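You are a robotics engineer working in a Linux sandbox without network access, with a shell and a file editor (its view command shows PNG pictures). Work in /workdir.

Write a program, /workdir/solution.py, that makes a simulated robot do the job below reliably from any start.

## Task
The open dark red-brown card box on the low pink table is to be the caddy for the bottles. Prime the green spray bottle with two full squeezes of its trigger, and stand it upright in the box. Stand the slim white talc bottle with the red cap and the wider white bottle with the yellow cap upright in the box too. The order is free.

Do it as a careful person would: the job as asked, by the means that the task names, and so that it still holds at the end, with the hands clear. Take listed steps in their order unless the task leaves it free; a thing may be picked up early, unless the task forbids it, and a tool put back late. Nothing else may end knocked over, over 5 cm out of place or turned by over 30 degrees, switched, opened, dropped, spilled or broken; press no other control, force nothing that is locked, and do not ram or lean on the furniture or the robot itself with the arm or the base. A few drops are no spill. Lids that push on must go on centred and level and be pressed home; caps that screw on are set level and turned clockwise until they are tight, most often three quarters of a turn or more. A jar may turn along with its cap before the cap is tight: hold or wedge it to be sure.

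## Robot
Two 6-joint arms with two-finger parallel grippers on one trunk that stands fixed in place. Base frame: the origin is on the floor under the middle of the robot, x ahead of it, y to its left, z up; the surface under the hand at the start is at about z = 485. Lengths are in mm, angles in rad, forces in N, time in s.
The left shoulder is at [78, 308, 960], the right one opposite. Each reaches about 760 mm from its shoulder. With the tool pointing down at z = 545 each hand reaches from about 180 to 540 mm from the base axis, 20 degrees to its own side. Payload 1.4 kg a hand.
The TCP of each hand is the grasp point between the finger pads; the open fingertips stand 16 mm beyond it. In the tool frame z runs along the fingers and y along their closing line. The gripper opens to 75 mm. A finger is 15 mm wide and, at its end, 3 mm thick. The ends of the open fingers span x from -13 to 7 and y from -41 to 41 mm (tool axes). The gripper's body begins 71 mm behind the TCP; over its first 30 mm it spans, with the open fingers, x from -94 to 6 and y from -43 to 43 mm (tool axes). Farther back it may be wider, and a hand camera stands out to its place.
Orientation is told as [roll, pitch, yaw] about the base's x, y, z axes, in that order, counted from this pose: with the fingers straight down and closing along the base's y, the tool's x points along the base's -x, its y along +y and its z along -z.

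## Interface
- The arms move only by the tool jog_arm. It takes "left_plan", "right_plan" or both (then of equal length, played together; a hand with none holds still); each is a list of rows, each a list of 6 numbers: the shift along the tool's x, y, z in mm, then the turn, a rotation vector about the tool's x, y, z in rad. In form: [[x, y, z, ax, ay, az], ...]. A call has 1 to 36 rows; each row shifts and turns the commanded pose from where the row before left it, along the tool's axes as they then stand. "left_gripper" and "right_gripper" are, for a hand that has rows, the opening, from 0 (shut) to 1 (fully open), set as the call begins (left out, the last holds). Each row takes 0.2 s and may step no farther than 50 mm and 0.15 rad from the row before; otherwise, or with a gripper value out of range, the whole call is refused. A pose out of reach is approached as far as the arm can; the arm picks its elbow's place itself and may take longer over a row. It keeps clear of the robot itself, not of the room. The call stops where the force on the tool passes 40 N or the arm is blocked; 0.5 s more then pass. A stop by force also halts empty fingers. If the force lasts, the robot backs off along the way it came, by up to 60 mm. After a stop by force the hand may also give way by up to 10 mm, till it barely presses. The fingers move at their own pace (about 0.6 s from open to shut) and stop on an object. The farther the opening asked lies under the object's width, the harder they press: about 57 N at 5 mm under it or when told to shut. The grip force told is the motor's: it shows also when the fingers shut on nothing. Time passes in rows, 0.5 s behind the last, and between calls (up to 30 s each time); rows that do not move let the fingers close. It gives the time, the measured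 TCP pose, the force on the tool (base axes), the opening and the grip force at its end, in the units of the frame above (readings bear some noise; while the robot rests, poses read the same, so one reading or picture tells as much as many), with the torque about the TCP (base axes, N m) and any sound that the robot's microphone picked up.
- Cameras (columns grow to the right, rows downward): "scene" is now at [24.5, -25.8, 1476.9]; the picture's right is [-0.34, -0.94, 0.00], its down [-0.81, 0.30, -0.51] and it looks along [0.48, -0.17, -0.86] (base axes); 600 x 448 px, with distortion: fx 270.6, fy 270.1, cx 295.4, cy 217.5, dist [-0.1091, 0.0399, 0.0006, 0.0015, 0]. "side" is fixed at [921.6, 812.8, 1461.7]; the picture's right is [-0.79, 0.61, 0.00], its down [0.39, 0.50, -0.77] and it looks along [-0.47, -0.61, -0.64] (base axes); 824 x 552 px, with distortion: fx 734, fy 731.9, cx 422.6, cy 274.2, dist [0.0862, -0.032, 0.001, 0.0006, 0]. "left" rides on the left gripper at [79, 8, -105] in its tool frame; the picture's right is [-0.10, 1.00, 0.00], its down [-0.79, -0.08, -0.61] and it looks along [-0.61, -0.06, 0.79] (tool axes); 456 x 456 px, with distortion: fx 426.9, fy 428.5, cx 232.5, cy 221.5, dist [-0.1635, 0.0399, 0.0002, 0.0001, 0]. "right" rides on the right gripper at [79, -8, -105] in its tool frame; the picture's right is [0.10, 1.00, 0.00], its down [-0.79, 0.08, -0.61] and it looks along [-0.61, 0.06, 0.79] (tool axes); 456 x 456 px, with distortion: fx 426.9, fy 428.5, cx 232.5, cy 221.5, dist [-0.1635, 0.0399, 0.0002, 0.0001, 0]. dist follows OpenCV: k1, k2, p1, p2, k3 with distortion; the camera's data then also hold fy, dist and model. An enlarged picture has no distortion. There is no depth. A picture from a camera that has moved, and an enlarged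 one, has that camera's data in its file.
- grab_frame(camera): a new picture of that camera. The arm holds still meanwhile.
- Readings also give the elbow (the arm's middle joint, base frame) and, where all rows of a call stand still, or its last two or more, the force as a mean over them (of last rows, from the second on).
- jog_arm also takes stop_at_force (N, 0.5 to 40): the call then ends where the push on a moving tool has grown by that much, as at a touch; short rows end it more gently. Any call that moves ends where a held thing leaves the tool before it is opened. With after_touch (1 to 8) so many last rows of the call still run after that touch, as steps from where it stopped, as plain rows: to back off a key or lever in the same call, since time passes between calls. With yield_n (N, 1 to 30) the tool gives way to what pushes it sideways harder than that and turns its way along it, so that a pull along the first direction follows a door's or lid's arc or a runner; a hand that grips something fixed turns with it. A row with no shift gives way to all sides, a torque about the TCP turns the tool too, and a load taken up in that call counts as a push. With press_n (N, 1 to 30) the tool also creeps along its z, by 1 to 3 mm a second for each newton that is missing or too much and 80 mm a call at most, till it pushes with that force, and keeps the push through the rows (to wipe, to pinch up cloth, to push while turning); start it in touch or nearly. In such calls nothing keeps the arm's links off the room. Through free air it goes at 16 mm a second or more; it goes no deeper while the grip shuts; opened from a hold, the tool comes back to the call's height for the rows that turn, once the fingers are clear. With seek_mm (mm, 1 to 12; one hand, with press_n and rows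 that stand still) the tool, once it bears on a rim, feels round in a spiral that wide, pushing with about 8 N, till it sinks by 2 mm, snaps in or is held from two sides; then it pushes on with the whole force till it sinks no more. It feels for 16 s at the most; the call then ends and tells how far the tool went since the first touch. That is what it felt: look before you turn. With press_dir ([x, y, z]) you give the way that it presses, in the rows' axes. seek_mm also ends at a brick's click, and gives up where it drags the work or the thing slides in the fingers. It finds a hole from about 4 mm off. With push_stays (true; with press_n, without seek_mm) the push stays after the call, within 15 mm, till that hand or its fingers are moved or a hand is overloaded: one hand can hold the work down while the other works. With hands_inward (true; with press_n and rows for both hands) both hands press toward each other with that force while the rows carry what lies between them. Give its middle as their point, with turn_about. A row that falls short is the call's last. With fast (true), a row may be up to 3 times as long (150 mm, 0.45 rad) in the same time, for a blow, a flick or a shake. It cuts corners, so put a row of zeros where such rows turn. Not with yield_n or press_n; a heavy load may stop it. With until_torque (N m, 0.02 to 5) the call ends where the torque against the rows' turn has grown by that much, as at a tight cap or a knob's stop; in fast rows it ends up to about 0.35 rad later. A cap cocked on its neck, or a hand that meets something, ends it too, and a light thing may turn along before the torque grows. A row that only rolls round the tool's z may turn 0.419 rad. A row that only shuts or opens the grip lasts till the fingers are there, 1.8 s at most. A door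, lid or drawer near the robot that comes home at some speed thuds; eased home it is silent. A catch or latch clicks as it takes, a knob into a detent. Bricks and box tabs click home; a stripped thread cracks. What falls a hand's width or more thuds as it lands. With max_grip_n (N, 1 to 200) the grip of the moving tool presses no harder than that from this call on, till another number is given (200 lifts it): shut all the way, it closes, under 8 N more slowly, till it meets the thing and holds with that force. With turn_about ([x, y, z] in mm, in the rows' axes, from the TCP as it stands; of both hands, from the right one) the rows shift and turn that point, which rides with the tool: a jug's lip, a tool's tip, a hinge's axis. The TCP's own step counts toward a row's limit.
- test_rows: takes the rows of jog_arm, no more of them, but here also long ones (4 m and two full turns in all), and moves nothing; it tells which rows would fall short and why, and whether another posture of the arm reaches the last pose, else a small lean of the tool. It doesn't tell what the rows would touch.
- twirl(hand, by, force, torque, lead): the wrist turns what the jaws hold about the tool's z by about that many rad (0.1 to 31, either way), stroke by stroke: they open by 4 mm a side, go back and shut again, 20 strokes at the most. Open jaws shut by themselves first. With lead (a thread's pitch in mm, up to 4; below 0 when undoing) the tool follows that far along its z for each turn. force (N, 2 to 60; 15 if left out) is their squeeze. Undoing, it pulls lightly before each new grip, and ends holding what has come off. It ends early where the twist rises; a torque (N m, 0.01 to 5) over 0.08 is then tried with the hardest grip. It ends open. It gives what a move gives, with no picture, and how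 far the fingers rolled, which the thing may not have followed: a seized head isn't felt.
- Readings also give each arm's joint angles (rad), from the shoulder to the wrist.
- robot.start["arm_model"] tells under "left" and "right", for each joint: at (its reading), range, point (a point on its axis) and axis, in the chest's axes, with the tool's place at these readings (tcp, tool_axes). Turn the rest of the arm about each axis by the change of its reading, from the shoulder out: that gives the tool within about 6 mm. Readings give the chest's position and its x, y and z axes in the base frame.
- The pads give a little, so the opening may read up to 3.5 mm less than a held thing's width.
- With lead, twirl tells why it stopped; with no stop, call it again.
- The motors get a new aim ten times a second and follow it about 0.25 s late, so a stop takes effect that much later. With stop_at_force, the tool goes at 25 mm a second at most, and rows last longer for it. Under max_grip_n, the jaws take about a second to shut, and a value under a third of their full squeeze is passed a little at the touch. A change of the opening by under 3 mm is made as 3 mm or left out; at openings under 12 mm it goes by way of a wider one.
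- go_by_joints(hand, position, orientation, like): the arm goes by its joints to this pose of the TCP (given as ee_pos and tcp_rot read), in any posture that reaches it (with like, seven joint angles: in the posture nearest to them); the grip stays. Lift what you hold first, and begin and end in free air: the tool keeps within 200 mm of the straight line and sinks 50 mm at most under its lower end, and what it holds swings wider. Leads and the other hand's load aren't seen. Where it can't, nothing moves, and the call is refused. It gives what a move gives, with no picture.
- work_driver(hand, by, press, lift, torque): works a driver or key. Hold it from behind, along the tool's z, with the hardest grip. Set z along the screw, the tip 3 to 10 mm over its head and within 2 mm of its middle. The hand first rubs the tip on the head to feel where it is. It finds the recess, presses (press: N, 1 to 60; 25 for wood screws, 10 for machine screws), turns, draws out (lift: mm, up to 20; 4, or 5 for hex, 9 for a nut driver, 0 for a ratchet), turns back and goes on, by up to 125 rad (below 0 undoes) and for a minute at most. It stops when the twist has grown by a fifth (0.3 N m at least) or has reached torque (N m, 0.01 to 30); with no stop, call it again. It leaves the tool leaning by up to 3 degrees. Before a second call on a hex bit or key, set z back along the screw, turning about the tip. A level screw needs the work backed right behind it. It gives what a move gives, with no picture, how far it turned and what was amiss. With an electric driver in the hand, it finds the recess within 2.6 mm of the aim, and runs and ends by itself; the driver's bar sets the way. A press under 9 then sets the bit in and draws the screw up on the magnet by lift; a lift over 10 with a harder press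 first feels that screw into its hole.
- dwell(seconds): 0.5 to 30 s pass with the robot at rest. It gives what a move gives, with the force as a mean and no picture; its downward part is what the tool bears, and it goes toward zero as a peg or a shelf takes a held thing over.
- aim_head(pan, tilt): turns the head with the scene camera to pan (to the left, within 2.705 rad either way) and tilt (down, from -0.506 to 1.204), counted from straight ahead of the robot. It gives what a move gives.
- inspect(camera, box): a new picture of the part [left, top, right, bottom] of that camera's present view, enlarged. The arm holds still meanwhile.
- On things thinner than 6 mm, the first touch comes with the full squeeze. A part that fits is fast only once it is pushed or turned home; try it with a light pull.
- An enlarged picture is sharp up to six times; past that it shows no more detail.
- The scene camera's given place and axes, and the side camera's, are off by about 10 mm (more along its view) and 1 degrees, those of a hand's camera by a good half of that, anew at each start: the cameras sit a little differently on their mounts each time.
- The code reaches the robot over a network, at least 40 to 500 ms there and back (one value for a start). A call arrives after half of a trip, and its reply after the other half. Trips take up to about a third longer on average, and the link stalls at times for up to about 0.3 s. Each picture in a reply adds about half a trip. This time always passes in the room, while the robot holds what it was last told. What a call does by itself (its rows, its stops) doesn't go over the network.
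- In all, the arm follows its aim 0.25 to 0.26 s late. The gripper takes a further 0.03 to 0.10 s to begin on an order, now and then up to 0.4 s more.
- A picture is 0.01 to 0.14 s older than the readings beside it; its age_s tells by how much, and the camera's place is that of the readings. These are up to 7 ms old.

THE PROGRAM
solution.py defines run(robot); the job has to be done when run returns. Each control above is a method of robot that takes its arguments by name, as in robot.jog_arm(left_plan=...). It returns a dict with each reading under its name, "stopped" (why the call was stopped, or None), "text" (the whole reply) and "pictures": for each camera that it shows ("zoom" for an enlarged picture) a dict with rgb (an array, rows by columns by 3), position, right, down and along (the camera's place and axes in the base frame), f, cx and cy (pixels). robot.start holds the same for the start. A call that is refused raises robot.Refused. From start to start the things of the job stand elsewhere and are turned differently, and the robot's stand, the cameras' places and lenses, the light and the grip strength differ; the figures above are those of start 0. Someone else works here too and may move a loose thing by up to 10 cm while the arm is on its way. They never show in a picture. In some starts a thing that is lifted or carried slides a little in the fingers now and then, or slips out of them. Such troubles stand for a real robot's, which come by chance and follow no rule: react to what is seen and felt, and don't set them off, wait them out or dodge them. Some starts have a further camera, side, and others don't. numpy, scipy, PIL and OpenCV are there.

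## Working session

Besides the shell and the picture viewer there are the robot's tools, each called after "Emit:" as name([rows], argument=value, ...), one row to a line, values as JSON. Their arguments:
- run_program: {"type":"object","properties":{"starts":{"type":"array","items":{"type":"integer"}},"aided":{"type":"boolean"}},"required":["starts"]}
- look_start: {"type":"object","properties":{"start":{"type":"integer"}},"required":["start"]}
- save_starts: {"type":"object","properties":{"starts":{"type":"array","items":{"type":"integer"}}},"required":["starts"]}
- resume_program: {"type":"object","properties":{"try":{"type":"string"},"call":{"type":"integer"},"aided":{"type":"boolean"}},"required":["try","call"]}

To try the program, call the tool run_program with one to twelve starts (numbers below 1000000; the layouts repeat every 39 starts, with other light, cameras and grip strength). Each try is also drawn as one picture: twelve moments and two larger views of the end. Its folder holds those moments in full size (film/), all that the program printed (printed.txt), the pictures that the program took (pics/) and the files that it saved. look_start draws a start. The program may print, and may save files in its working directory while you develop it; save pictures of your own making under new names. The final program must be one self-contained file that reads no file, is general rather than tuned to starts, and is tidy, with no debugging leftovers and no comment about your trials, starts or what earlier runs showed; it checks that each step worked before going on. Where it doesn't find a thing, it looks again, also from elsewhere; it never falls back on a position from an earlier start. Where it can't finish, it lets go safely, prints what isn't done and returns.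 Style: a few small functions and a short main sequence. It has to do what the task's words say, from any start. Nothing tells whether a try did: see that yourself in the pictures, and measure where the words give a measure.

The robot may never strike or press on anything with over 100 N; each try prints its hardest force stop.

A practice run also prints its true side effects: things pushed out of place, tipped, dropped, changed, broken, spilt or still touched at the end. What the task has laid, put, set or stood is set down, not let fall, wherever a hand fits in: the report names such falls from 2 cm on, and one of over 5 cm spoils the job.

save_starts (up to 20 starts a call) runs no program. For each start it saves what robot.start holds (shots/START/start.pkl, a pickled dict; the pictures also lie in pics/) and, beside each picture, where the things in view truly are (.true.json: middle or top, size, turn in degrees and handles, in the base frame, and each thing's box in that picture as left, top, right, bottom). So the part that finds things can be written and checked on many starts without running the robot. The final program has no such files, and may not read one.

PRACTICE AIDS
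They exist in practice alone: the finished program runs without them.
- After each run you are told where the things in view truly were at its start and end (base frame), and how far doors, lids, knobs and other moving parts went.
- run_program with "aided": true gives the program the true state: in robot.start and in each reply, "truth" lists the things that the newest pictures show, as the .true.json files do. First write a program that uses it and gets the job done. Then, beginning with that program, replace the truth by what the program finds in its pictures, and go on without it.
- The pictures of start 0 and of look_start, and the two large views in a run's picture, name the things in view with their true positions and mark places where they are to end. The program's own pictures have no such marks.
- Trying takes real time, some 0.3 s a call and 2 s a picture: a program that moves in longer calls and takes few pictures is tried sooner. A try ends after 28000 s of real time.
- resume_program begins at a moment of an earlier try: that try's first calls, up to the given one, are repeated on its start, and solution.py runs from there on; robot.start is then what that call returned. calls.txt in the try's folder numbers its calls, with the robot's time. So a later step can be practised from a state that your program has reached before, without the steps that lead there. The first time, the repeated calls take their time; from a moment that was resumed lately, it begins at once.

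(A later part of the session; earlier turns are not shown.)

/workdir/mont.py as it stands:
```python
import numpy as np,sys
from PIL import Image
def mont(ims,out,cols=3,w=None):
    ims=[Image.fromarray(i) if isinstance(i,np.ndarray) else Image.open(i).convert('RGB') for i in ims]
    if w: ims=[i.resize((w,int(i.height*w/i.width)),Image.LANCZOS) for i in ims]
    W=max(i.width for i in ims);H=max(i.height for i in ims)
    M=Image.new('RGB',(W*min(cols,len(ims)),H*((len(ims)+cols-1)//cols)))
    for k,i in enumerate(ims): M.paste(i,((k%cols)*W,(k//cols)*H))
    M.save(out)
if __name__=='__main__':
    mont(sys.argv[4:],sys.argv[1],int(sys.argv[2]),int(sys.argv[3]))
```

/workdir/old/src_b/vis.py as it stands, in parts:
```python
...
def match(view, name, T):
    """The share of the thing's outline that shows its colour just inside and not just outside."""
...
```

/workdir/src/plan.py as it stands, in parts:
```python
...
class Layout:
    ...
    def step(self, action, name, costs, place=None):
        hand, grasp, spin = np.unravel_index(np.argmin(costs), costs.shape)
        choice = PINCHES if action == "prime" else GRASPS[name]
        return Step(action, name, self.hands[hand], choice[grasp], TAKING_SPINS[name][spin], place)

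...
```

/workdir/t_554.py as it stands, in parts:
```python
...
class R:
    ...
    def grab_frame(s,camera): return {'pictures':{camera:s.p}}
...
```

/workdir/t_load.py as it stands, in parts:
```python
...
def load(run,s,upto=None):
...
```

```bash
cd /workdir && p=runs/054_start625/pics; python mont.py /tmp/a.png 4 330 $p/086_right.png $p/089_right.png $p/095_right.png $p/101_right.png $p/108_right.png $p/122_zoom.png $p/126_right.png $p/129_right.png; p=runs/054_start628/pics; python mont.py /tmp/b.png 5 300 $p/104_zoom.png $p/182_zoom.png $p/216_zoom.png $p/218_left.png $p/219_left.png $p/220_left.png $p/264_zoom.png $p/312_zoom.png $p/486_zoom.png $p/490_left.png; cat runs/054_start625/pics/108_right.json | head -c 600
```

```text
{"position": [296.9, 4.9, 732.5], "right": [0.191, 0.9815, -0.0153], "down": [0.3717, -0.0578, 0.9265], "along": [0.9085, -0.1826, -0.3759], "f": 426.9, "cx": 232.5, "cy": 221.5, "fy": 428.5, "dist": [-0.1635, 0.0399, 0.0002, 0.0001, 0], "model": "radial", "age_s": 0.032}
```

View /tmp/a.png

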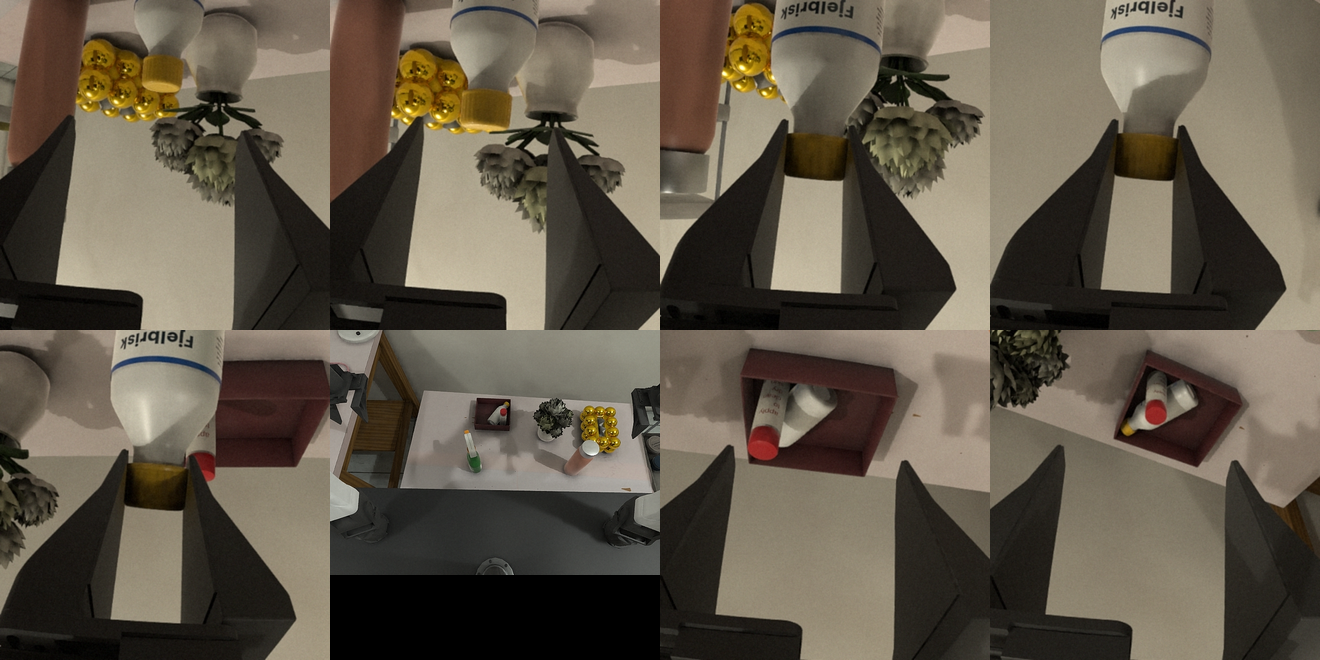

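View /tmp/b.png

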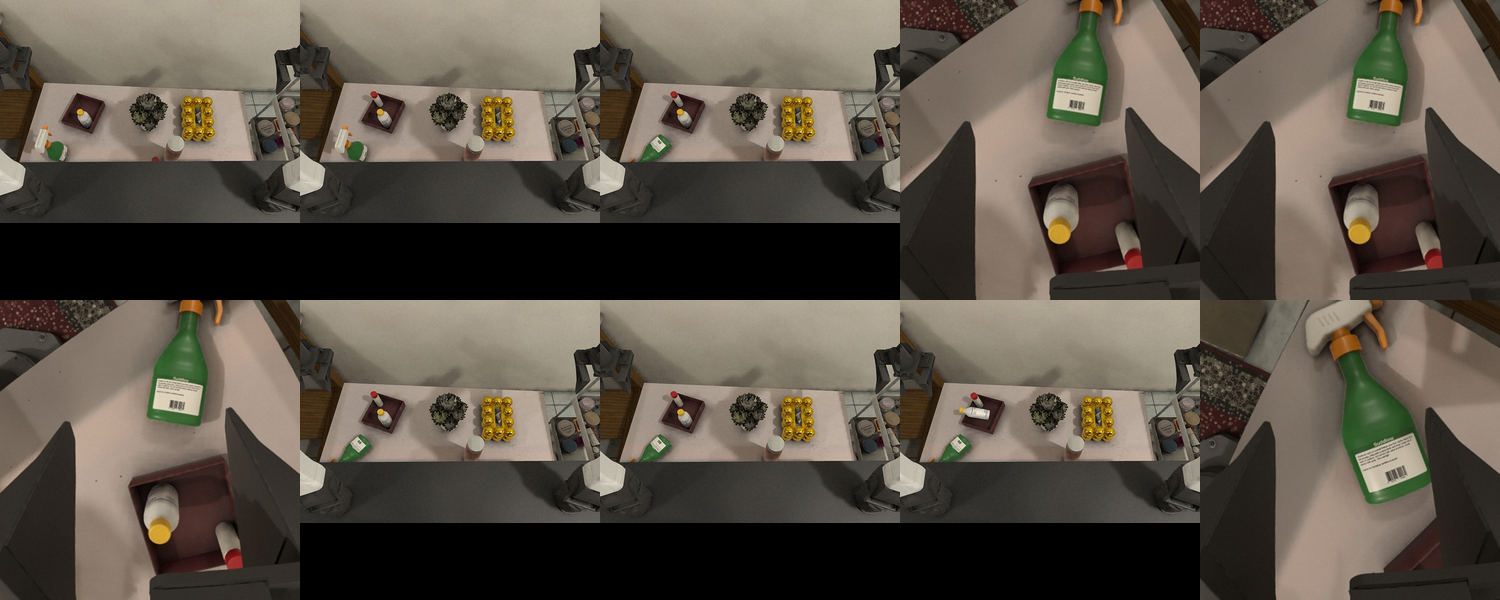

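```bash
cd /workdir && p=runs/054_start628/pics; python mont.py /tmp/b.png 5 300 $p/184_left.png $p/189_left.png $p/192_left.png $p/198_left.png $p/202_left.png; sed -n 148,182p runs/054_start628/calls.txt | tr '\n' ';'; for n in 184 189 192 198 202; do python -c "
import json;d=json.load(open('$p/${n}_left.json'));print($n,d['position'],d['along'],d['right'])"; done; ls $p | sed -n 1,400p | grep -E "^(19|20|21)" | tr '\n' ' '
```

```text
148 283.0 s aim_head;149 283.1 s inspect;150 287.8 s jog_arm;151 288.0 s grab_frame;152 289.3 s jog_arm;153 293.6 s jog_arm;154 295.7 s jog_arm;155 295.9 s grab_frame;156 297.5 s jog_arm;157 299.7 s jog_arm;158 299.8 s grab_frame;159 301.9 s jog_arm;160 303.4 s jog_arm;161 305.5 s jog_arm;162 307.0 s jog_arm;163 310.3 s jog_arm;164 310.4 s grab_frame;165 312.1 s jog_arm;166 314.4 s jog_arm;167 314.5 s grab_frame;168 316.6 s jog_arm;169 317.7 s jog_arm;170 319.4 s jog_arm;171 321.5 s jog_arm;172 323.0 s jog_arm;173 326.3 s jog_arm;174 328.0 s jog_arm;175 330.0 s jog_arm;176 331.1 s jog_arm;177 337.0 s jog_arm;178 338.7 s jog_arm;179 339.9 s aim_head;180 340.1 s inspect;181 344.6 s jog_arm;182 344.8 s grab_frame;184 [308.0, 420.2, 946.4] [0.1081, -0.1073, -0.9884] [0.5767, 0.8165, -0.0254]
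189 [274.5, 270.1, 810.3] [0.0159, 0.4135, -0.9103] [0.9838, -0.1691, -0.0596]
192 [281.6, 318.8, 787.5] [-0.0019, 0.4164, -0.9092] [0.9803, -0.1786, -0.0838]
198 [279.4, 270.8, 812.9] [-0.0048, 0.4306, -0.9026] [0.9834, -0.1617, -0.0824]
202 [288.0, 317.1, 787.0] [0.0014, 0.4178, -0.9086] [0.9787, -0.1871, -0.0845]
192_left.json 192_left.png 198_left.json 198_left.png 202_left.json 202_left.png 216_zoom.json 216_zoom.png 218_left.json 218_left.png 219_left.json 219_left.png 
```

View /tmp/b.png

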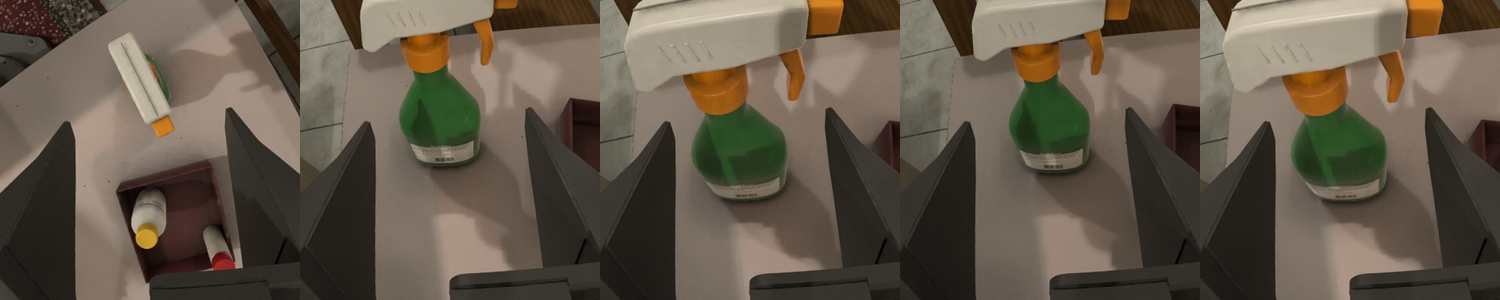

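```bash
cd /workdir && cp solution.py old/solution_054_final.py && rm -rf old/src_054 && cp -r src old/src_054 && cat > probe.py <<'EOF'
def run(robot):
    s = robot.start
    print('t', s.get('t'), s['left_ee_pos'], s['left_tcp_rot'], s['left_finger_gap'], s.get('left_joint angles'), s.get('left_elbow'))
    print(s['text'][:600])
    for cam in ('left', 'side', 'scene'):
        try:
            r = robot.grab_frame(camera=cam)
        except robot.Refused as e:
            print(e); continue
        print(cam, [(t['name'], t['centre']) for t in r.get('truth') or [] if 'spray' in t['name']])
EOF
cp probe.py solution.py
```

```text
(no output)
```

Emit:
resume_program(try="054_start628", call=173, aided=true)

```text
start 628: the program ran to its end; ended at 327 s after 3 calls; force stops 0; side effects: spray is still touched; picture: runs/055_start628/film.png
truly, at the start (base frame, mm): water spray bottle trigger middle [317.0, 413.0, 665.0], turned to -0.0 degrees (shut 0.0, open 20.0); water spray bottle middle [286.0, 418.0, 597.0], turned 172.0 degrees; gift case top [480.0, 334.0, 489.0], turned 71.0 degrees; talc bottle middle [225.0, -13.0, 538.0], turned -46.0 degrees; micellar water bottle middle [264.0, 189.0, 551.0], turned -144.0 degrees; flask cap middle [258.0, -86.0, 703.0], turned 90.0 degrees; white silk posy middle [425.0, 13.0, 597.0], turned 90.0 degrees; talc bottle cap middle [225.0, -13.0, 585.0], turned -46.0 degrees; lid middle [264.0, 189.0, 612.0], turned -144.0 degrees; vacuum flask middle [258.0, -86.0, 596.0], turned 90.0 degrees; small vase middle [430.0, 14.0, 533.0], turned 90.0 degrees; keepsake box middle [480.0, 334.0, 510.0], turned 71.0 degrees; bubble tissue box middle [438.0, -218.0, 533.0], turned 87.0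 degrees
truly, at the end (base frame, mm): water spray bottle trigger middle [306.0, 352.0, 660.0], turned to -0.0 degrees (shut 0.0, open 20.0); water spray bottle middle [263.0, 340.0, 600.0], turned -171.0 degrees; gift case top [480.0, 334.0, 489.0], turned 71.0 degrees; talc bottle middle [539.0, 368.0, 542.0], turned 149.0 degrees; micellar water bottle middle [433.0, 315.0, 555.0], turned -67.0 degrees; lid middle [433.0, 315.0, 616.0], turned -67.0 degrees; keepsake box middle [480.0, 334.0, 510.0], turned 71.0 degrees; talc bottle cap middle [539.0, 368.0, 589.0], turned 149.0 degrees; keepsake box lid middle [418.0, -681.0, 814.0], turned 90.0 degrees; white silk posy middle [425.0, 13.0, 597.0], turned 90.0 degrees; small vase middle [430.0, 14.0, 533.0], turned 90.0 degrees; glitter pot lid middle [391.0, -596.0, 575.0], turned 90.0 degrees; lip balm pot lid middle [268.0, -608.0, 579.0], turned 90.0 degrees; cotton pad packet middle [330.0, -616.0, 570.0], turned 104.0 degrees; flask cap middle [258.0, -86.0, 703.0], turned 90.0 degrees; loose powder jar lid middle [486.0, -630.0, 594.0], turned 90.0 degrees
truly, parts that move: water spray bottle trigger turns from 0 (shut) to 20 (open) degrees: -0 at the start, -0 to 20 on the way, -0 at the end
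t 326.3 [283.1, 319.7, 677.4] [0.121, 1.028, -1.567] 75.1 [0.616, 1.283, 0.0, 2.012, 0.503, 2.436, -0.707] [282.9, 142.0, 1034.9]
t: 326.3
left_ee_pos: [283.1, 319.7, 677.4]
left_tcp_rot: [0.121, 1.028, -1.567]
left_wrist_force: [0.4, 0.0, -9.6]
left_wrist_torque: [-0.05, -0.25, -0.01]
left_finger_gap: 75.1
left_gripper_force: 0.1
left_joint angles: [0.616, 1.283, 0.0, 2.012, 0.503, 2.436, -0.707]
left_elbow: [282.9, 142.0, 1034.9]
right_ee_pos: [360.8, -419.7, 917.5]
right_tcp_rot: [0.014, -0.045, -0.007]
right_wrist_force: [1.0, -1.0, -0.1]
right_wrist_torque: [0.01, -0.01, -0.02]
right_finger_gap: 75.1
right_gripper_force: 0.1
right_joint angles: [-0.347, 0.342, 0.0, 1.665, 1.098, 1.543, -0.34]
right_elbow: [162.1, -3
left [('water spray bottle trigger', [306.0, 352.0, 660.0]), ('water spray bottle', [263.0, 340.0, 600.0])]
side [('water spray bottle trigger', [306.0, 352.0, 660.0]), ('water spray bottle', [263.0, 340.0, 600.0])]
scene [('water spray bottle trigger', [306.0, 352.0, 660.0]), ('water spray bottle', [263.0, 340.0, 600.0])]
```

```bash
cd /workdir && ls runs/055_start628/pics | tail -12; p=runs/055_start628/pics; python mont.py /tmp/b.png 3 520 $(ls -t $p/*.png | head -3)
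```

```text
210_left.json
210_left.png
211_side.json
211_side.png
212_scene.json
212_scene.png
```

View /tmp/b.png

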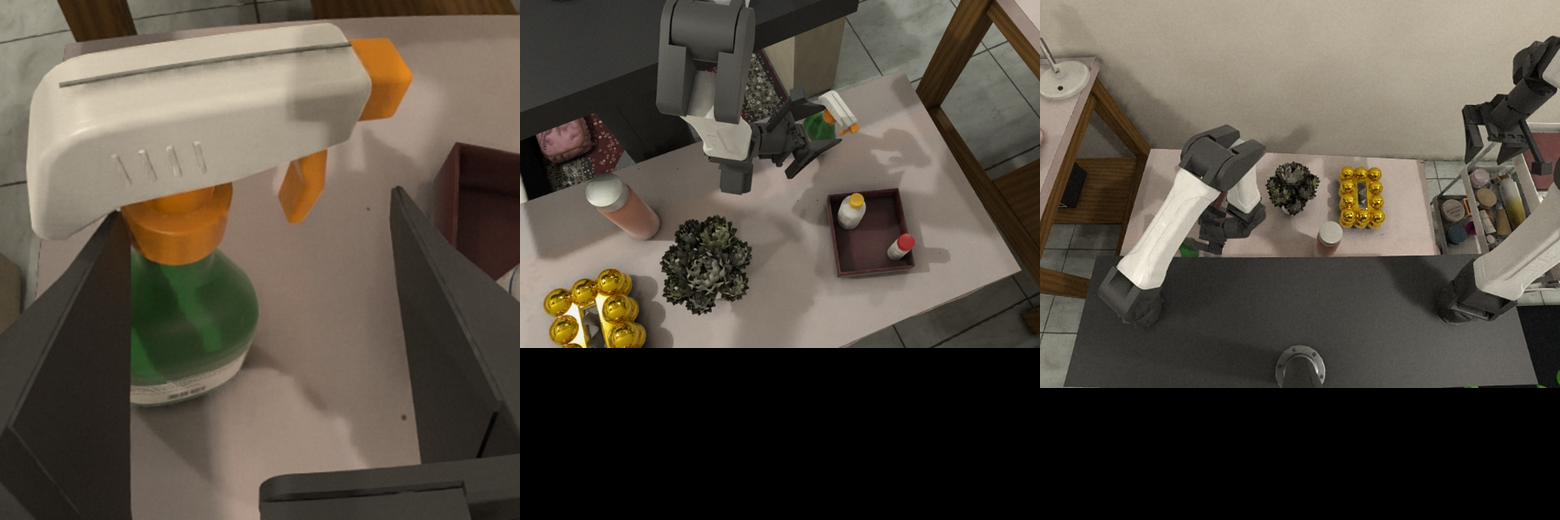

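Emit:
resume_program(try="054_start628", call=169, aided=true)

```text
start 628: the program ran to its end; ended at 319 s after 3 calls; force stops 0; side effects: spray trigger was pressed out of turn; picture: runs/056_start628/film.png
truly, at the start (base frame, mm): water spray bottle trigger middle [317.0, 413.0, 665.0], turned to -0.0 degrees (shut 0.0, open 20.0); water spray bottle middle [286.0, 418.0, 597.0], turned 172.0 degrees; gift case top [480.0, 334.0, 489.0], turned 71.0 degrees; talc bottle middle [225.0, -13.0, 538.0], turned -46.0 degrees; micellar water bottle middle [264.0, 189.0, 551.0], turned -144.0 degrees; flask cap middle [258.0, -86.0, 703.0], turned 90.0 degrees; white silk posy middle [425.0, 13.0, 597.0], turned 90.0 degrees; talc bottle cap middle [225.0, -13.0, 585.0], turned -46.0 degrees; lid middle [264.0, 189.0, 612.0], turned -144.0 degrees; vacuum flask middle [258.0, -86.0, 596.0], turned 90.0 degrees; small vase middle [430.0, 14.0, 533.0], turned 90.0 degrees; keepsake box middle [480.0, 334.0, 510.0], turned 71.0 degrees; bubble tissue box middle [438.0, -218.0, 533.0], turned 87.0 degrees
truly, at the end (base frame, mm): water spray bottle trigger middle [323.0, 410.0, 665.0], turned to -0.0 degrees (shut 0.0, open 20.0); water spray bottle middle [293.0, 415.0, 597.0], turned 170.0 degrees; gift case top [480.0, 334.0, 489.0], turned 71.0 degrees; talc bottle middle [539.0, 368.0, 542.0], turned 149.0 degrees; micellar water bottle middle [433.0, 315.0, 555.0], turned -67.0 degrees; lid middle [433.0, 315.0, 616.0], turned -67.0 degrees; keepsake box middle [480.0, 334.0, 510.0], turned 71.0 degrees; talc bottle cap middle [539.0, 368.0, 589.0], turned 149.0 degrees; keepsake box lid middle [418.0, -681.0, 814.0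], turned 90.0 degrees; glitter pot lid middle [391.0, -596.0, 575.0], turned 90.0 degrees; lip balm pot lid middle [268.0, -608.0, 579.0], turned 90.0 degrees; cotton pad packet middle [330.0, -616.0, 570.0], turned 104.0 degrees; flask cap middle [258.0, -86.0, 703.0], turned 90.0 degrees; loose powder jar lid middle [486.0, -630.0, 594.0], turned 90.0 degrees; face mask sachet middle [338.0, -617.0, 562.0], turned 90.0 degrees; beige compact lid middle [415.0, -639.0, 576.0], turned to -0.0 degrees (shut 0.0, open 120.0)
truly, parts that move: water spray bottle trigger turns from 0 (shut) to 20 (open) degrees: -0 at the start, -0 to 20 on the way, -0 at the end; beige compact lid turns from 0 (shut) to 120 (open) degrees: -0 at the start, -0 to -0 on the way, -0 at the end
t 317.7 [290.9, 414.5, 647.0] [-0.024, 1.084, -1.738] 75.1 [0.243, 1.4, 0.0, 2.192, -0.257, 2.646, -1.365] [331.9, 233.0, 1004.9]
t: 317.7
left_ee_pos: [290.9, 414.5, 647.0]
left_tcp_rot: [-0.024, 1.084, -1.738]
left_wrist_force: [0.7, -1.2, -1.8]
left_wrist_torque: [-0.12, -0.01, 0.04]
left_finger_gap: 75.1
left_gripper_force: 0.1
left_joint angles: [0.243, 1.4, 0.0, 2.192, -0.257, 2.646, -1.365]
left_elbow: [331.9, 233.0, 1004.9]
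right_ee_pos: [360.9, -419.7, 917.5]
right_tcp_rot: [0.014, -0.044, -0.007]
right_wrist_force: [1.1, -1.0, -0.1]
right_wrist_torque: [0.01, -0.01, -0.01]
right_finger_gap: 75.1
right_gripper_force: 0.1
right_joint angles: [-0.347, 0.342, 0.0, 1.665, 1.098, 1.543, -0.34]
right_elbow: [162.1, -3
left [('water spray bottle trigger', [323.0, 410.0, 665.0]), ('water spray bottle', [293.0, 415.0, 597.0])]
side [('water spray bottle trigger', [323.0, 410.0, 665.0]), ('water spray bottle', [293.0, 415.0, 597.0])]
scene [('water spray bottle trigger', [323.0, 410.0, 665.0]), ('water spray bottle', [293.0, 415.0, 597.0])]
```

Emit:
resume_program(try="054_start628", call=171, aided=true)

```text
start 628: the program ran to its end; ended at 322 s after 3 calls; force stops 0; side effects: spray is still touched; spray trigger is still touched; picture: runs/057_start628/film.png
truly, at the start (base frame, mm): water spray bottle trigger middle [317.0, 413.0, 665.0], turned to -0.0 degrees (shut 0.0, open 20.0); water spray bottle middle [286.0, 418.0, 597.0], turned 172.0 degrees; gift case top [480.0, 334.0, 489.0], turned 71.0 degrees; talc bottle middle [225.0, -13.0, 538.0], turned -46.0 degrees; micellar water bottle middle [264.0, 189.0, 551.0], turned -144.0 degrees; flask cap middle [258.0, -86.0, 703.0], turned 90.0 degrees; white silk posy middle [425.0, 13.0, 597.0], turned 90.0 degrees; talc bottle cap middle [225.0, -13.0, 585.0], turned -46.0 degrees; lid middle [264.0, 189.0, 612.0], turned -144.0 degrees; vacuum flask middle [258.0, -86.0, 596.0], turned 90.0 degrees; small vase middle [430.0, 14.0, 533.0], turned 90.0 degrees; keepsake box middle [480.0, 334.0, 510.0], turned 71.0 degrees; bubble tissue box middle [438.0, -218.0, 533.0], turned 87.0 degrees
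truly, at the end (base frame, mm): water spray bottle trigger middle [312.0, 412.0, 670.0], turned to 20.0 degrees (shut 0.0, open 20.0); water spray bottle middle [297.0, 414.0, 601.0], turned 169.0 degrees; gift case top [480.0, 334.0, 489.0], turned 71.0 degrees; talc bottle middle [539.0, 368.0, 542.0], turned 149.0 degrees; micellar water bottle middle [433.0, 315.0, 555.0], turned -67.0 degrees; lid middle [433.0, 315.0, 616.0], turned -67.0 degrees; keepsake box middle [480.0, 334.0, 510.0], turned 71.0 degrees; talc bottle cap middle [539.0, 368.0, 589.0], turned 149.0 degrees; keepsake box lid middle [418.0, -681.0, 814.0], turned 90.0 degrees; glitter pot lid middle [391.0, -596.0, 575.0], turned 90.0 degrees; lip balm pot lid middle [268.0, -608.0, 579.0], turned 90.0 degrees; cotton pad packet middle [330.0, -616.0, 570.0], turned 104.0 degrees; flask cap middle [258.0, -86.0, 703.0], turned 90.0 degrees; loose powder jar lid middle [486.0, -630.0, 594.0], turned 90.0 degrees; face mask sachet middle [338.0, -617.0, 562.0], turned 90.0 degrees; beige compact lid middle [415.0, -639.0, 576.0], turned to -0.0 degrees (shut 0.0, open 120.0)
truly, parts that move: water spray bottle trigger turns from 0 (shut) to 20 (open) degrees: -0 at the start, -0 to 20 on the way, 20 at the end; beige compact lid turns from 0 (shut) to 120 (open) degrees: -0 at the start, -0 to -0 on the way, -0 at the end
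t 321.5 [284.1, 415.6, 646.9] [-0.073, 1.077, -1.778] 46.4 [0.244, 1.401, 0.0, 2.206, -0.25, 2.635, -1.363] [332.0, 231.9, 1005.0]
t: 321.5
left_ee_pos: [284.1, 415.6, 646.9]
left_tcp_rot: [-0.073, 1.077, -1.778]
left_wrist_force: [0.1, 0.8, 0.3]
left_mean force: [0.16, 0.2, 0.11]
left_wrist_torque: [0.09, 0.1, -0.02]
left_finger_gap: 46.4
left_gripper_force: 28.0
left_joint angles: [0.244, 1.401, 0.0, 2.206, -0.25, 2.635, -1.363]
left_elbow: [332.0, 231.9, 1005.0]
right_ee_pos: [361.0, -419.5, 917.4]
right_tcp_rot: [0.014, -0.044, -0.007]
right_wrist_force: [0.6, -0.8, 0.0]
right_mean force: [1.22, -0.17, 0.05]
right_wrist_torque: [0.06, 0.01, 0.0]
right_finger_gap: 75.1
right_gripper_force: 0.1
right_joint angles: [-0.3
left [('water spray bottle trigger', [313.0, 412.0, 670.0]), ('water spray bottle', [297.0, 414.0, 601.0])]
side [('water spray bottle trigger', [312.0, 412.0, 670.0]), ('water spray bottle', [297.0, 414.0, 601.0])]
scene [('water spray bottle trigger', [312.0, 412.0, 670.0]), ('water spray bottle', [297.0, 414.0, 601.0])]
```

Emit:
resume_program(try="054_start628", call=172, aided=true)

```text
start 628: the program ran to its end; ended at 324 s after 3 calls; force stops 0; side effects: spray trigger is still touched; picture: runs/058_start628/film.png
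truly, at the start (base frame, mm): water spray bottle trigger middle [317.0, 413.0, 665.0], turned to -0.0 degrees (shut 0.0, open 20.0); water spray bottle middle [286.0, 418.0, 597.0], turned 172.0 degrees; gift case top [480.0, 334.0, 489.0], turned 71.0 degrees; talc bottle middle [225.0, -13.0, 538.0], turned -46.0 degrees; micellar water bottle middle [264.0, 189.0, 551.0], turned -144.0 degrees; flask cap middle [258.0, -86.0, 703.0], turned 90.0 degrees; white silk posy middle [425.0, 13.0, 597.0], turned 90.0 degrees; talc bottle cap middle [225.0, -13.0, 585.0], turned -46.0 degrees; lid middle [264.0, 189.0, 612.0], turned -144.0 degrees; vacuum flask middle [258.0, -86.0, 596.0], turned 90.0 degrees; small vase middle [430.0, 14.0, 533.0], turned 90.0 degrees; keepsake box middle [480.0, 334.0, 510.0], turned 71.0 degrees; bubble tissue box middle [438.0, -218.0, 533.0], turned 87.0 degrees
truly, at the end (base frame, mm): water spray bottle trigger middle [328.0, 409.0, 669.0], turned to -0.0 degrees (shut 0.0, open 20.0); water spray bottle middle [302.0, 413.0, 599.0], turned 170.0 degrees; gift case top [480.0, 334.0, 489.0], turned 71.0 degrees; talc bottle middle [539.0, 368.0, 542.0], turned 149.0 degrees; micellar water bottle middle [433.0, 315.0, 555.0], turned -67.0 degrees; lid middle [433.0, 315.0, 616.0], turned -67.0 degrees; keepsake box middle [480.0, 334.0, 510.0], turned 71.0 degrees; talc bottle cap middle [539.0, 368.0, 589.0], turned 149.0 degrees; keepsake box lid middle [418.0, -681.0, 814.0], turned 90.0 degrees; glitter pot lid middle [391.0, -596.0, 575.0], turned 90.0 degrees; lip balm pot lid middle [268.0, -608.0, 579.0], turned 90.0 degrees; cotton pad packet middle [330.0, -616.0, 570.0], turned 104.0 degrees; flask cap middle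 [258.0, -86.0, 703.0], turned 90.0 degrees; loose powder jar lid middle [486.0, -630.0, 594.0], turned 90.0 degrees; face mask sachet middle [338.0, -617.0, 562.0], turned 90.0 degrees; beige compact lid middle [415.0, -639.0, 576.0], turned to -0.0 degrees (shut 0.0, open 120.0)
truly, parts that move: water spray bottle trigger turns from 0 (shut) to 20 (open) degrees: -0 at the start, -0 to 20 on the way, -0 at the end; beige compact lid turns from 0 (shut) to 120 (open) degrees: -0 at the start, -0 to -0 on the way, -0 at the end
t 323.0 [291.3, 414.6, 646.4] [-0.016, 1.082, -1.728] 75.1 [0.241, 1.4, 0.0, 2.19, -0.26, 2.644, -1.365] [332.0, 232.9, 1005.0]
t: 323.0
left_ee_pos: [291.3, 414.6, 646.4]
left_tcp_rot: [-0.016, 1.082, -1.728]
left_wrist_force: [0.2, 0.7, -1.2]
left_mean force: [-0.31, 0.42, -1.73]
left_wrist_torque: [-0.11, 0.02, 0.01]
left_finger_gap: 75.1
left_gripper_force: 0.1
left_joint angles: [0.241, 1.4, 0.0, 2.19, -0.26, 2.644, -1.365]
left_elbow: [332.0, 232.9, 1005.0]
right_ee_pos: [361.0, -419.5, 917.4]
right_tcp_rot: [0.014, -0.046, -0.007]
right_wrist_force: [0.5, -0.8, 0.0]
right_mean force: [1.27, -0.11, 0.05]
right_wrist_torque: [0.06, 0.01, 0.0]
right_finger_gap: 75.1
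right_gripper_force: 0.1
right_joint angles: [-0.
left [('water spray bottle trigger', [328.0, 409.0, 669.0]), ('water spray bottle', [302.0, 413.0, 599.0])]
side [('water spray bottle trigger', [328.0, 409.0, 669.0]), ('water spray bottle', [302.0, 413.0, 599.0])]
scene [('water spray bottle trigger', [328.0, 409.0, 669.0]), ('water spray bottle', [302.0, 413.0, 599.0])]
```

```bash
cd /workdir && python mont.py /tmp/b.png 3 456 runs/056_start628/pics/*left.png runs/057_start628/pics/*left.png runs/058_start628/pics/*left.png; ls runs/05[678]_start628/pics; grep -n "PINCHES" -A2 src/plan.py | head
```

```text
runs/056_start628/pics:
206_left.json
206_left.png
207_side.json
207_side.png
208_scene.json
208_scene.png

runs/057_start628/pics:
209_left.json
209_left.png
210_side.json
210_side.png
211_scene.json
211_scene.png

runs/058_start628/pics:
210_left.json
210_left.png
211_side.json
211_side.png
212_scene.json
212_scene.png
67:PINCHES = [grasp for height, tilt, cost in ((159, -85, 0), (159, -75, 0), (155, -63, 8), (155, 78, 1), (159, 90, 0))
68-           for grasp in grasps(height, 62, 75, [tilt], (90, -90), x=-14.5, short=7, cost=cost)]
69-# Turns about its axis by which a bottle may be put or taken; shutting on the spray's flat head turns it into line.
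--
214:        choice = PINCHES if action == "prime" else GRASPS[name]
215-        return Step(action, name, self.hands[hand], choice[grasp], TAKING_SPINS[name][spin], place)
216-
--
223:            pinch = self.grasp_costs(name, places, PINCHES, SPINS[name]) + 2 * TOO_DEAR * (places[:, 2:3, 2:3, None] < PLUMB)
224-            relayed = (grip[1:] + (fees + onward[:, 1:])[..., None, None]).min(1, initial=np.inf)
```

View /tmp/b.png

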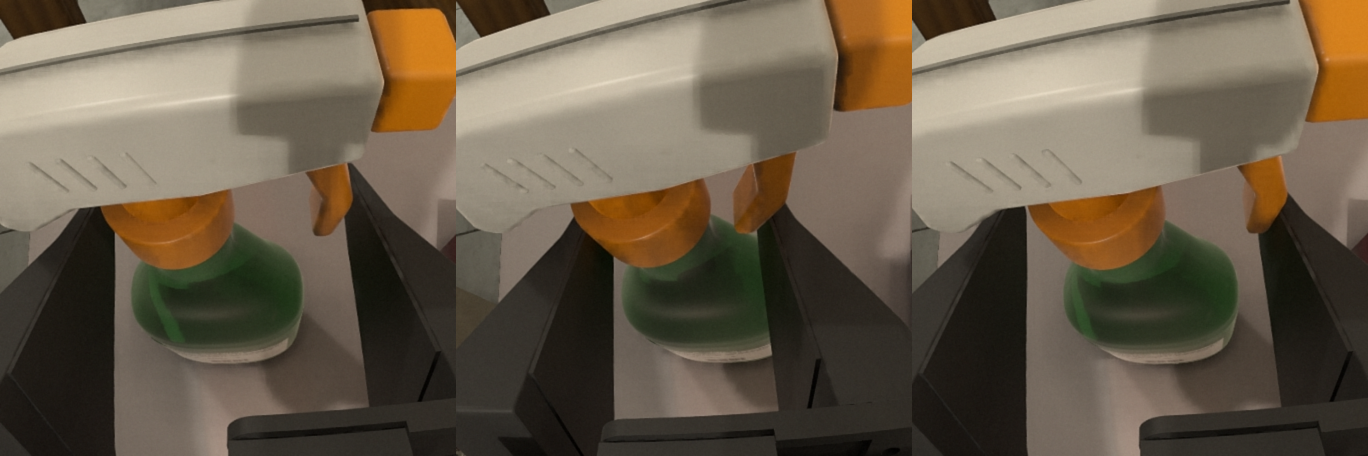

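```bash
cd /workdir && python - <<'EOF'
import glob,re,collections
picks=collections.Counter();ev=[]
for f in sorted(glob.glob('runs/0[2-5]*/log.txt')):
    L=open(f).read().split('\n');step=None;shut=None
    for l in L:
        m=re.match(r'\s*(\d+)\s+(\d+) (.*)',l)
        if not m: continue
        c,t,s=int(m[1]),int(m[2]),m[3]
        if s.startswith('STEP'): step=s.split()[2:];shut=None
        if s.startswith(' grip') and step and step[0] in('stow','shift') and shut is None:
            shut=(c,t);picks[(step[1],round(int(step[5][1:])/10)*10)]+=1
        if s.startswith('STOPPED') and 'left the tool' in s: ev.append((f[5:17],'OUT',step,shut and (c-shut[0],t-shut[1]),s[8:30], re.findall(r"'(left|right)', \[([^]]*)\]",s)))
        if s.startswith(' hold'):
            v=re.search(r'\[([^]]*)\]',s)[1].split()
            if abs(float(v[2]))>5: ev.append((f[5:17],'slide',step,shut and (c-shut[0],t-shut[1]),s[:60]))
print(sorted(picks.items()))
for e in ev: print(*e[:5], [x[1].split(',')[2] for x in e[5] if x[0][0]==e[2][2]] if len(e)>5 else '')
EOF
for f in runs/0[3-5]*/printed.txt; do n=$(grep -c "left the tool" $f); [ $n -gt 0 ] && echo -n "${f:5:12}:$(grep -o 'row [0-9]*.*left the tool' $f | awk '{printf "%s,",$2}') "; done
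```

```text
[(('spray', 20), 1), (('spray', 150), 12), (('spray', 200), 111), (('spray', 210), 78), (('talc', 80), 93), (('talc', 90), 7), (('talc', 100), 2), (('wide', 80), 75), (('wide', 120), 20)]
020_start102 slide ['stow', 'spray', 'r', 't40', 'h-45', 'z207', 'askew', '0'] (10, 17)  hold 50 spray q 0.73 m 5.6 [-0.5 -0.3  5.2] [0.1 2.3 0. ] g 
020_start105 OUT ['shift', 'spray', 'r', 't40', 'h48', 'z207', 'askew', '0'] (2, 4) stopped in row 7 (righ [' 785.7']
020_start105 slide ['shift', 'spray', 'r', 't30', 'h18', 'z208', 'askew', '-30'] (7, 12)  hold 29 spray q 0.63 m 6.1 [-0.7  1.   6.1] [ 0.7 -1.6  0.2 
023_start124 slide ['stow', 'wide', 'r', 't30', 'h-17', 'z77'] (7, 12)  hold 9 wide q 0.37 m 8.7 [-12.8  -0.3 -27.7] [ 0.2 -0.6 -0. 
031_start111 slide ['stow', 'spray', 'r', 't-15', 'h-26', 'z211', 'askew', '0'] (6, 15)  hold 53 spray q 0.48 m 16.9 [ 8.4 -1.4 -6.3] [-0.6 -1.4 -0. 
031_start113 slide ['stow', 'spray', 'r', 't40', 'h42', 'z207', 'askew', '-15'] (8, 15)  hold 48 spray q 0.69 m 7.1 [-0.1 -0.6  6.3] [-0.2 -0.1 -0.4 
031_start115 slide ['shift', 'spray', 'l', 't15', 'h-30', 'z209', 'askew', '15'] (5, 10)  hold 57 spray q 0.59 m 2.6 [-0.   1.5 -5.5] [-0.2 -0.6  0.3 
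031_start117 slide ['stow', 'spray', 'r', 't-15', 'h114', 'z211', 'askew', '-15'] (7, 14)  hold 39 spray q 0.49 m 3.3 [1.4 0.9 5.5] [0.2 1.3 0.3] gap  
031_start120 OUT ['shift', 'spray', 'l', 't15', 'h42', 'z209', 'askew', '0'] (2, 3) stopped in row 6 (left [' 750.0']
031_start120 OUT ['shift', 'spray', 'r', 't40', 'h-16', 'z207', 'askew', '15'] (2, 4) stopped in row 7 (righ [' 790.1']
032_start140 slide ['stow', 'wide', 'r', 't15', 'h-6', 'z78'] (6, 10)  hold 10 wide q 0.59 m 10.4 [ -2.9  -0.7 -27.1] [-1.1 -6.1   
032_start140 OUT ['stow', 'spray', 'r', 't15', 'h-39', 'z209', 'askew', '0'] (5, 9) stopped in row 6 (righ [' 912.0']
032_start147 slide ['stow', 'spray', 'r', 't30', 'h-28', 'z208', 'askew', '0'] (9, 17)  hold 57 spray q 0.66 m 1.5 [-1.1  0.4 -5.1] [ 0.4 -3.1  0.2 
032_start147 slide ['stow', 'spray', 'r', 't40', 'h1', 'z207', 'askew', '0'] (8, 20)  hold 75 spray q 0.48 m 4.4 [-2.4  0.4 -8.5] [ 0.4 -4.6 -0.1 
032_start147 slide ['stow', 'spray', 'r', 't40', 'h1', 'z207', 'askew', '0'] (33, 62)  hold 81 spray q 0.53 m 3.1 [ -5.5  -0.4 -11.6] [ 0.1 -4.3   
032_start153 OUT ['shift', 'spray', 'r', 't15', 'h45', 'z209', 'askew', '0'] (2, 4) stopped in row 7 (righ [' 748.2']
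032_start153 slide ['shift', 'spray', 'r', 't-15', 'h42', 'z211', 'askew', '0'] (4, 12)  hold 41 spray q 0.61 m 1.7 [ 0.9  1.  -8.5] [ 0.1 -1.4  0.  
032_start157 slide ['shift', 'spray', 'r', 't15', 'h-4', 'z209', 'askew', '28'] (4, 7)  hold 9 spray q 0.57 m 2.0 [-0.4  0.9  5.5] [ 0.4 -0.2  0.2] 
032_start163 slide ['stow', 'spray', 'r', 't50', 'h-37', 'z206', 'askew', '0'] (6, 12)  hold 51 spray q 0.69 m 0.6 [-7.1  0.1 -5.4] [-0.   1.8  0.  
033_start140 slide ['stow', 'spray', 'r', 't15', 'h-24', 'z205', 'askew', '0'] (6, 12)  hold 89 spray q 0.61 m 3.4 [ -4.6   0.5 -11.3] [ 0.1 -4.2   
033_start166 slide ['stow', 'talc', 'l', 't40', 'h13', 'z83'] (6, 11)  hold 21 talc q 0.47 m 1.2 [-4.6 -0.3 -6.9] [ 0.3 -4.7 -0.3] 
033_start179 slide ['shift', 'spray', 'l', 't0', 'h-20', 'z206', 'askew', '0'] (5, 11)  hold 36 spray q 0.47 m 4.5 [ 2.8 -0.7 -7.4] [-0.6 -2.1 -0.4 
033_start251 slide ['shift', 'spray', 'r', 't40', 'h31', 'z203', 'askew', '-28'] (5, 13)  hold 91 spray q 0.68 m 6.5 [-0.5 -0.1  5.8] [ 0.2 -0.7 -0.3 
034_start303 OUT ['shift', 'spray', 'l', 't30', 'h-1', 'z204', 'askew', '15'] (2, 4) stopped in row 8 (left [' 776.6']
034_start318 OUT ['stow', 'spray', 'r', 't30', 'h20', 'z204', 'askew', '0'] (2, 4) stopped in row 9 (righ [' 769.9']
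034_start318 slide ['stow', 'spray', 'r', 't30', 'h20', 'z204', 'askew', '0'] (6, 13)  hold 53 spray q 0.64 m 2.4 [-5.7  0.4 -6.9] [ 0.1 -4.3 -0.1 
034_start338 OUT ['shift', 'spray', 'l', 't30', 'h76', 'z204', 'askew', '0'] (2, 4) stopped in row 7 (left [' 756.0']
034_start340 slide ['shift', 'spray', 'l', 't15', 'h-14', 'z205', 'askew', '15'] (6, 16)  hold 43 spray q 0.54 m 10.2 [-3.9 -0.7  5.8] [-0.3 -3.  -0. 
035_start392 slide ['shift', 'spray', 'l', 't-0', 'h-31', 'z206', 'askew', '15'] (4, 9)  hold 20 spray q 0.53 m 6.2 [  3.7  -0.8 -11.6] [-0.5 -1.4 - 
035_start392 OUT ['stow', 'spray', 'r', 't40', 'h-45', 'z203', 'askew', '0'] (2, 5) stopped in row 8 (righ [' 775.6']
035_start394 slide ['stow', 'wide', 'l', 't-0', 'h-54', 'z79'] (6, 13)  hold 12 wide q 0.78 m 1.3 [-1.4  0.5 -6.9] [-0.1  0.8  0. ] 
035_start398 OUT ['stow', 'wide', 'r', 't60', 'h-22', 'z123'] (2, 4) stopped in row 8 (righ [' 665.3']
035_start399 slide ['stow', 'talc', 'r', 't-15', 'h32', 'z87'] (6, 13)  hold 23 talc q 0.65 m 2.3 [ 3.6 -0.7 -5.3] [-0.1 -1.  -0. ] 
035_start406 slide ['stow', 'wide', 'r', 't30', 'h58', 'z77'] (8, 20)  hold 10 wide q 0.41 m 4.9 [-1.1 -0.5 -7.9] [0.1 1.3 0. ] ga 
035_start406 slide ['stow', 'spray', 'r', 't-15', 'h-35', 'z207', 'askew', '0'] (7, 17)  hold 53 spray q 0.49 m 1.3 [-0.6  0.4  7.9] [ 0.1 -0.6 -0.1 
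037_start448 slide ['stow', 'talc', 'r', 't50', 'h-70', 'z82'] (6, 14)  hold 21 talc q 0.60 m 6.2 [-20.8  -0.2 -18.4] [-0.2 -3.9  0 
037_start448 OUT ['stow', 'spray', 'r', 't40', 'h27', 'z203', 'askew', '0'] (2, 6) stopped in row 9 (righ [' 780.8']
037_start448 slide ['stow', 'spray', 'r', 't40', 'h24', 'z203', 'askew', '0'] (18, 31)  hold 71 spray q 0.62 m 1.8 [-8.1 -0.  -9.8] [-0.3 -3.   0.2 
037_start460 slide ['stow', 'spray', 'r', 't50', 'h59', 'z202', 'askew', '0'] (8, 20)  hold 53 spray q 0.54 m 1.6 [-10.    0.2  -7.3] [-0.3  1.4   
047_start447 OUT ['stow', 'talc', 'l', 't40', 'h-18', 'z83'] (2, 4) stopped in row 10 (lef [' 636.4']
047_start447 OUT ['shift', 'spray', 'r', 't40', 'h45', 'z203', 'askew', '-15'] (2, 4) stopped in row 9 (righ [' 771.6']
047_start456 OUT ['shift', 'spray', 'r', 't40', 'h34', 'z203', 'askew', '-15'] (2, 4) stopped in row 10 (rig [' 792.1']
047_start456 OUT ['stow', 'spray', 'l', 't50', 'h39', 'z202', 'askew', '0'] (2, 4) stopped in row 7 (left [' 768.5']
047_start460 slide ['stow', 'spray', 'r', 't30', 'h-40', 'z204', 'askew', '0'] (9, 16)  hold 57 spray q 0.59 m 0.5 [-3.2 -0.1 -5.3] [ 0.1 -1.8  0.3 
047_start501 slide ['stow', 'spray', 'r', 't-30', 'h-29', 'z209', 'askew', '0'] (3, 4)  hold 57 spray q 0.40 m 7.2 [ 7.4 -0.  -5.5] [-0.7  0.  -0.  
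047_start506 slide ['stow', 'spray', 'r', 't40', 'h-32', 'z203', 'askew', '15'] (4, 8)  hold 46 spray q 0.72 m 11.3 [-0.8 -0.6  6.1] [-1.   1.  -0. 
047_start527 slide ['stow', 'spray', 'l', 't-15', 'h26', 'z207', 'askew', '15'] (3, 4)  hold 48 spray q 0.57 m 0.9 [ 2.   0.3 -5.1] [-0.3 -2.8 -0.2 
047_start533 slide ['shift', 'spray', 'l', 't30', 'h72', 'z204', 'askew', '0'] (6, 16)  hold 36 spray q 0.45 m 5.0 [-0.9  0.2 -9.6] [ 0.3 -6.1 -0.2 
049_start551 slide ['shift', 'spray', 'l', 't15', 'h52', 'z205', 'askew', '0'] (4, 5)  hold 35 spray q 0.55 m 3.0 [ 1.1  0.6 -7. ] [ 0.2 -2.7 -0.  
049_start554 OUT ['shift', 'spray', 'l', 't30', 'h-24', 'z204', 'askew', '15'] (2, 4) stopped in row 7 (left [' 762.8']
052_start551 slide ['shift', 'spray', 'l', 't15', 'h51', 'z205', 'askew', '0'] (3, 4)  hold 49 spray q 0.57 m 9.6 [ 3.   1.4 -8.3] [ 0.1 -1.5  0.1 
052_start554 slide ['stow', 'talc', 'l', 't65', 'h-23', 'z78'] (13, 25)  hold 51 talc q 0.33 m 22.4 [-4.5  0.2  5.5] [ 0.1 -5.8  0.2 
052_start554 slide ['shift', 'spray', 'r', 't40', 'h30', 'z203', 'askew', '-28'] (4, 6)  hold 81 spray q 0.70 m 6.2 [-0.4 -0.6  5.4] [-0.4  1.7 -0.1 
031_start120:6,7, 032_start140:6, 032_start153:7, 034_start303:8, 034_start318:9, 034_start338:7, 035_start392:8, 035_start398:8, 036_start447:9,8, 036_start448:2,7,9, 036_start456:7,7,7, 037_start448:9, 047_start447:10,9, 047_start456:10,7, 048_start548:2, 049_start554:7, 053_start629:7, 054_start625:1,7,7,9, 054_start628:14,10, 054_start635:8, 
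```

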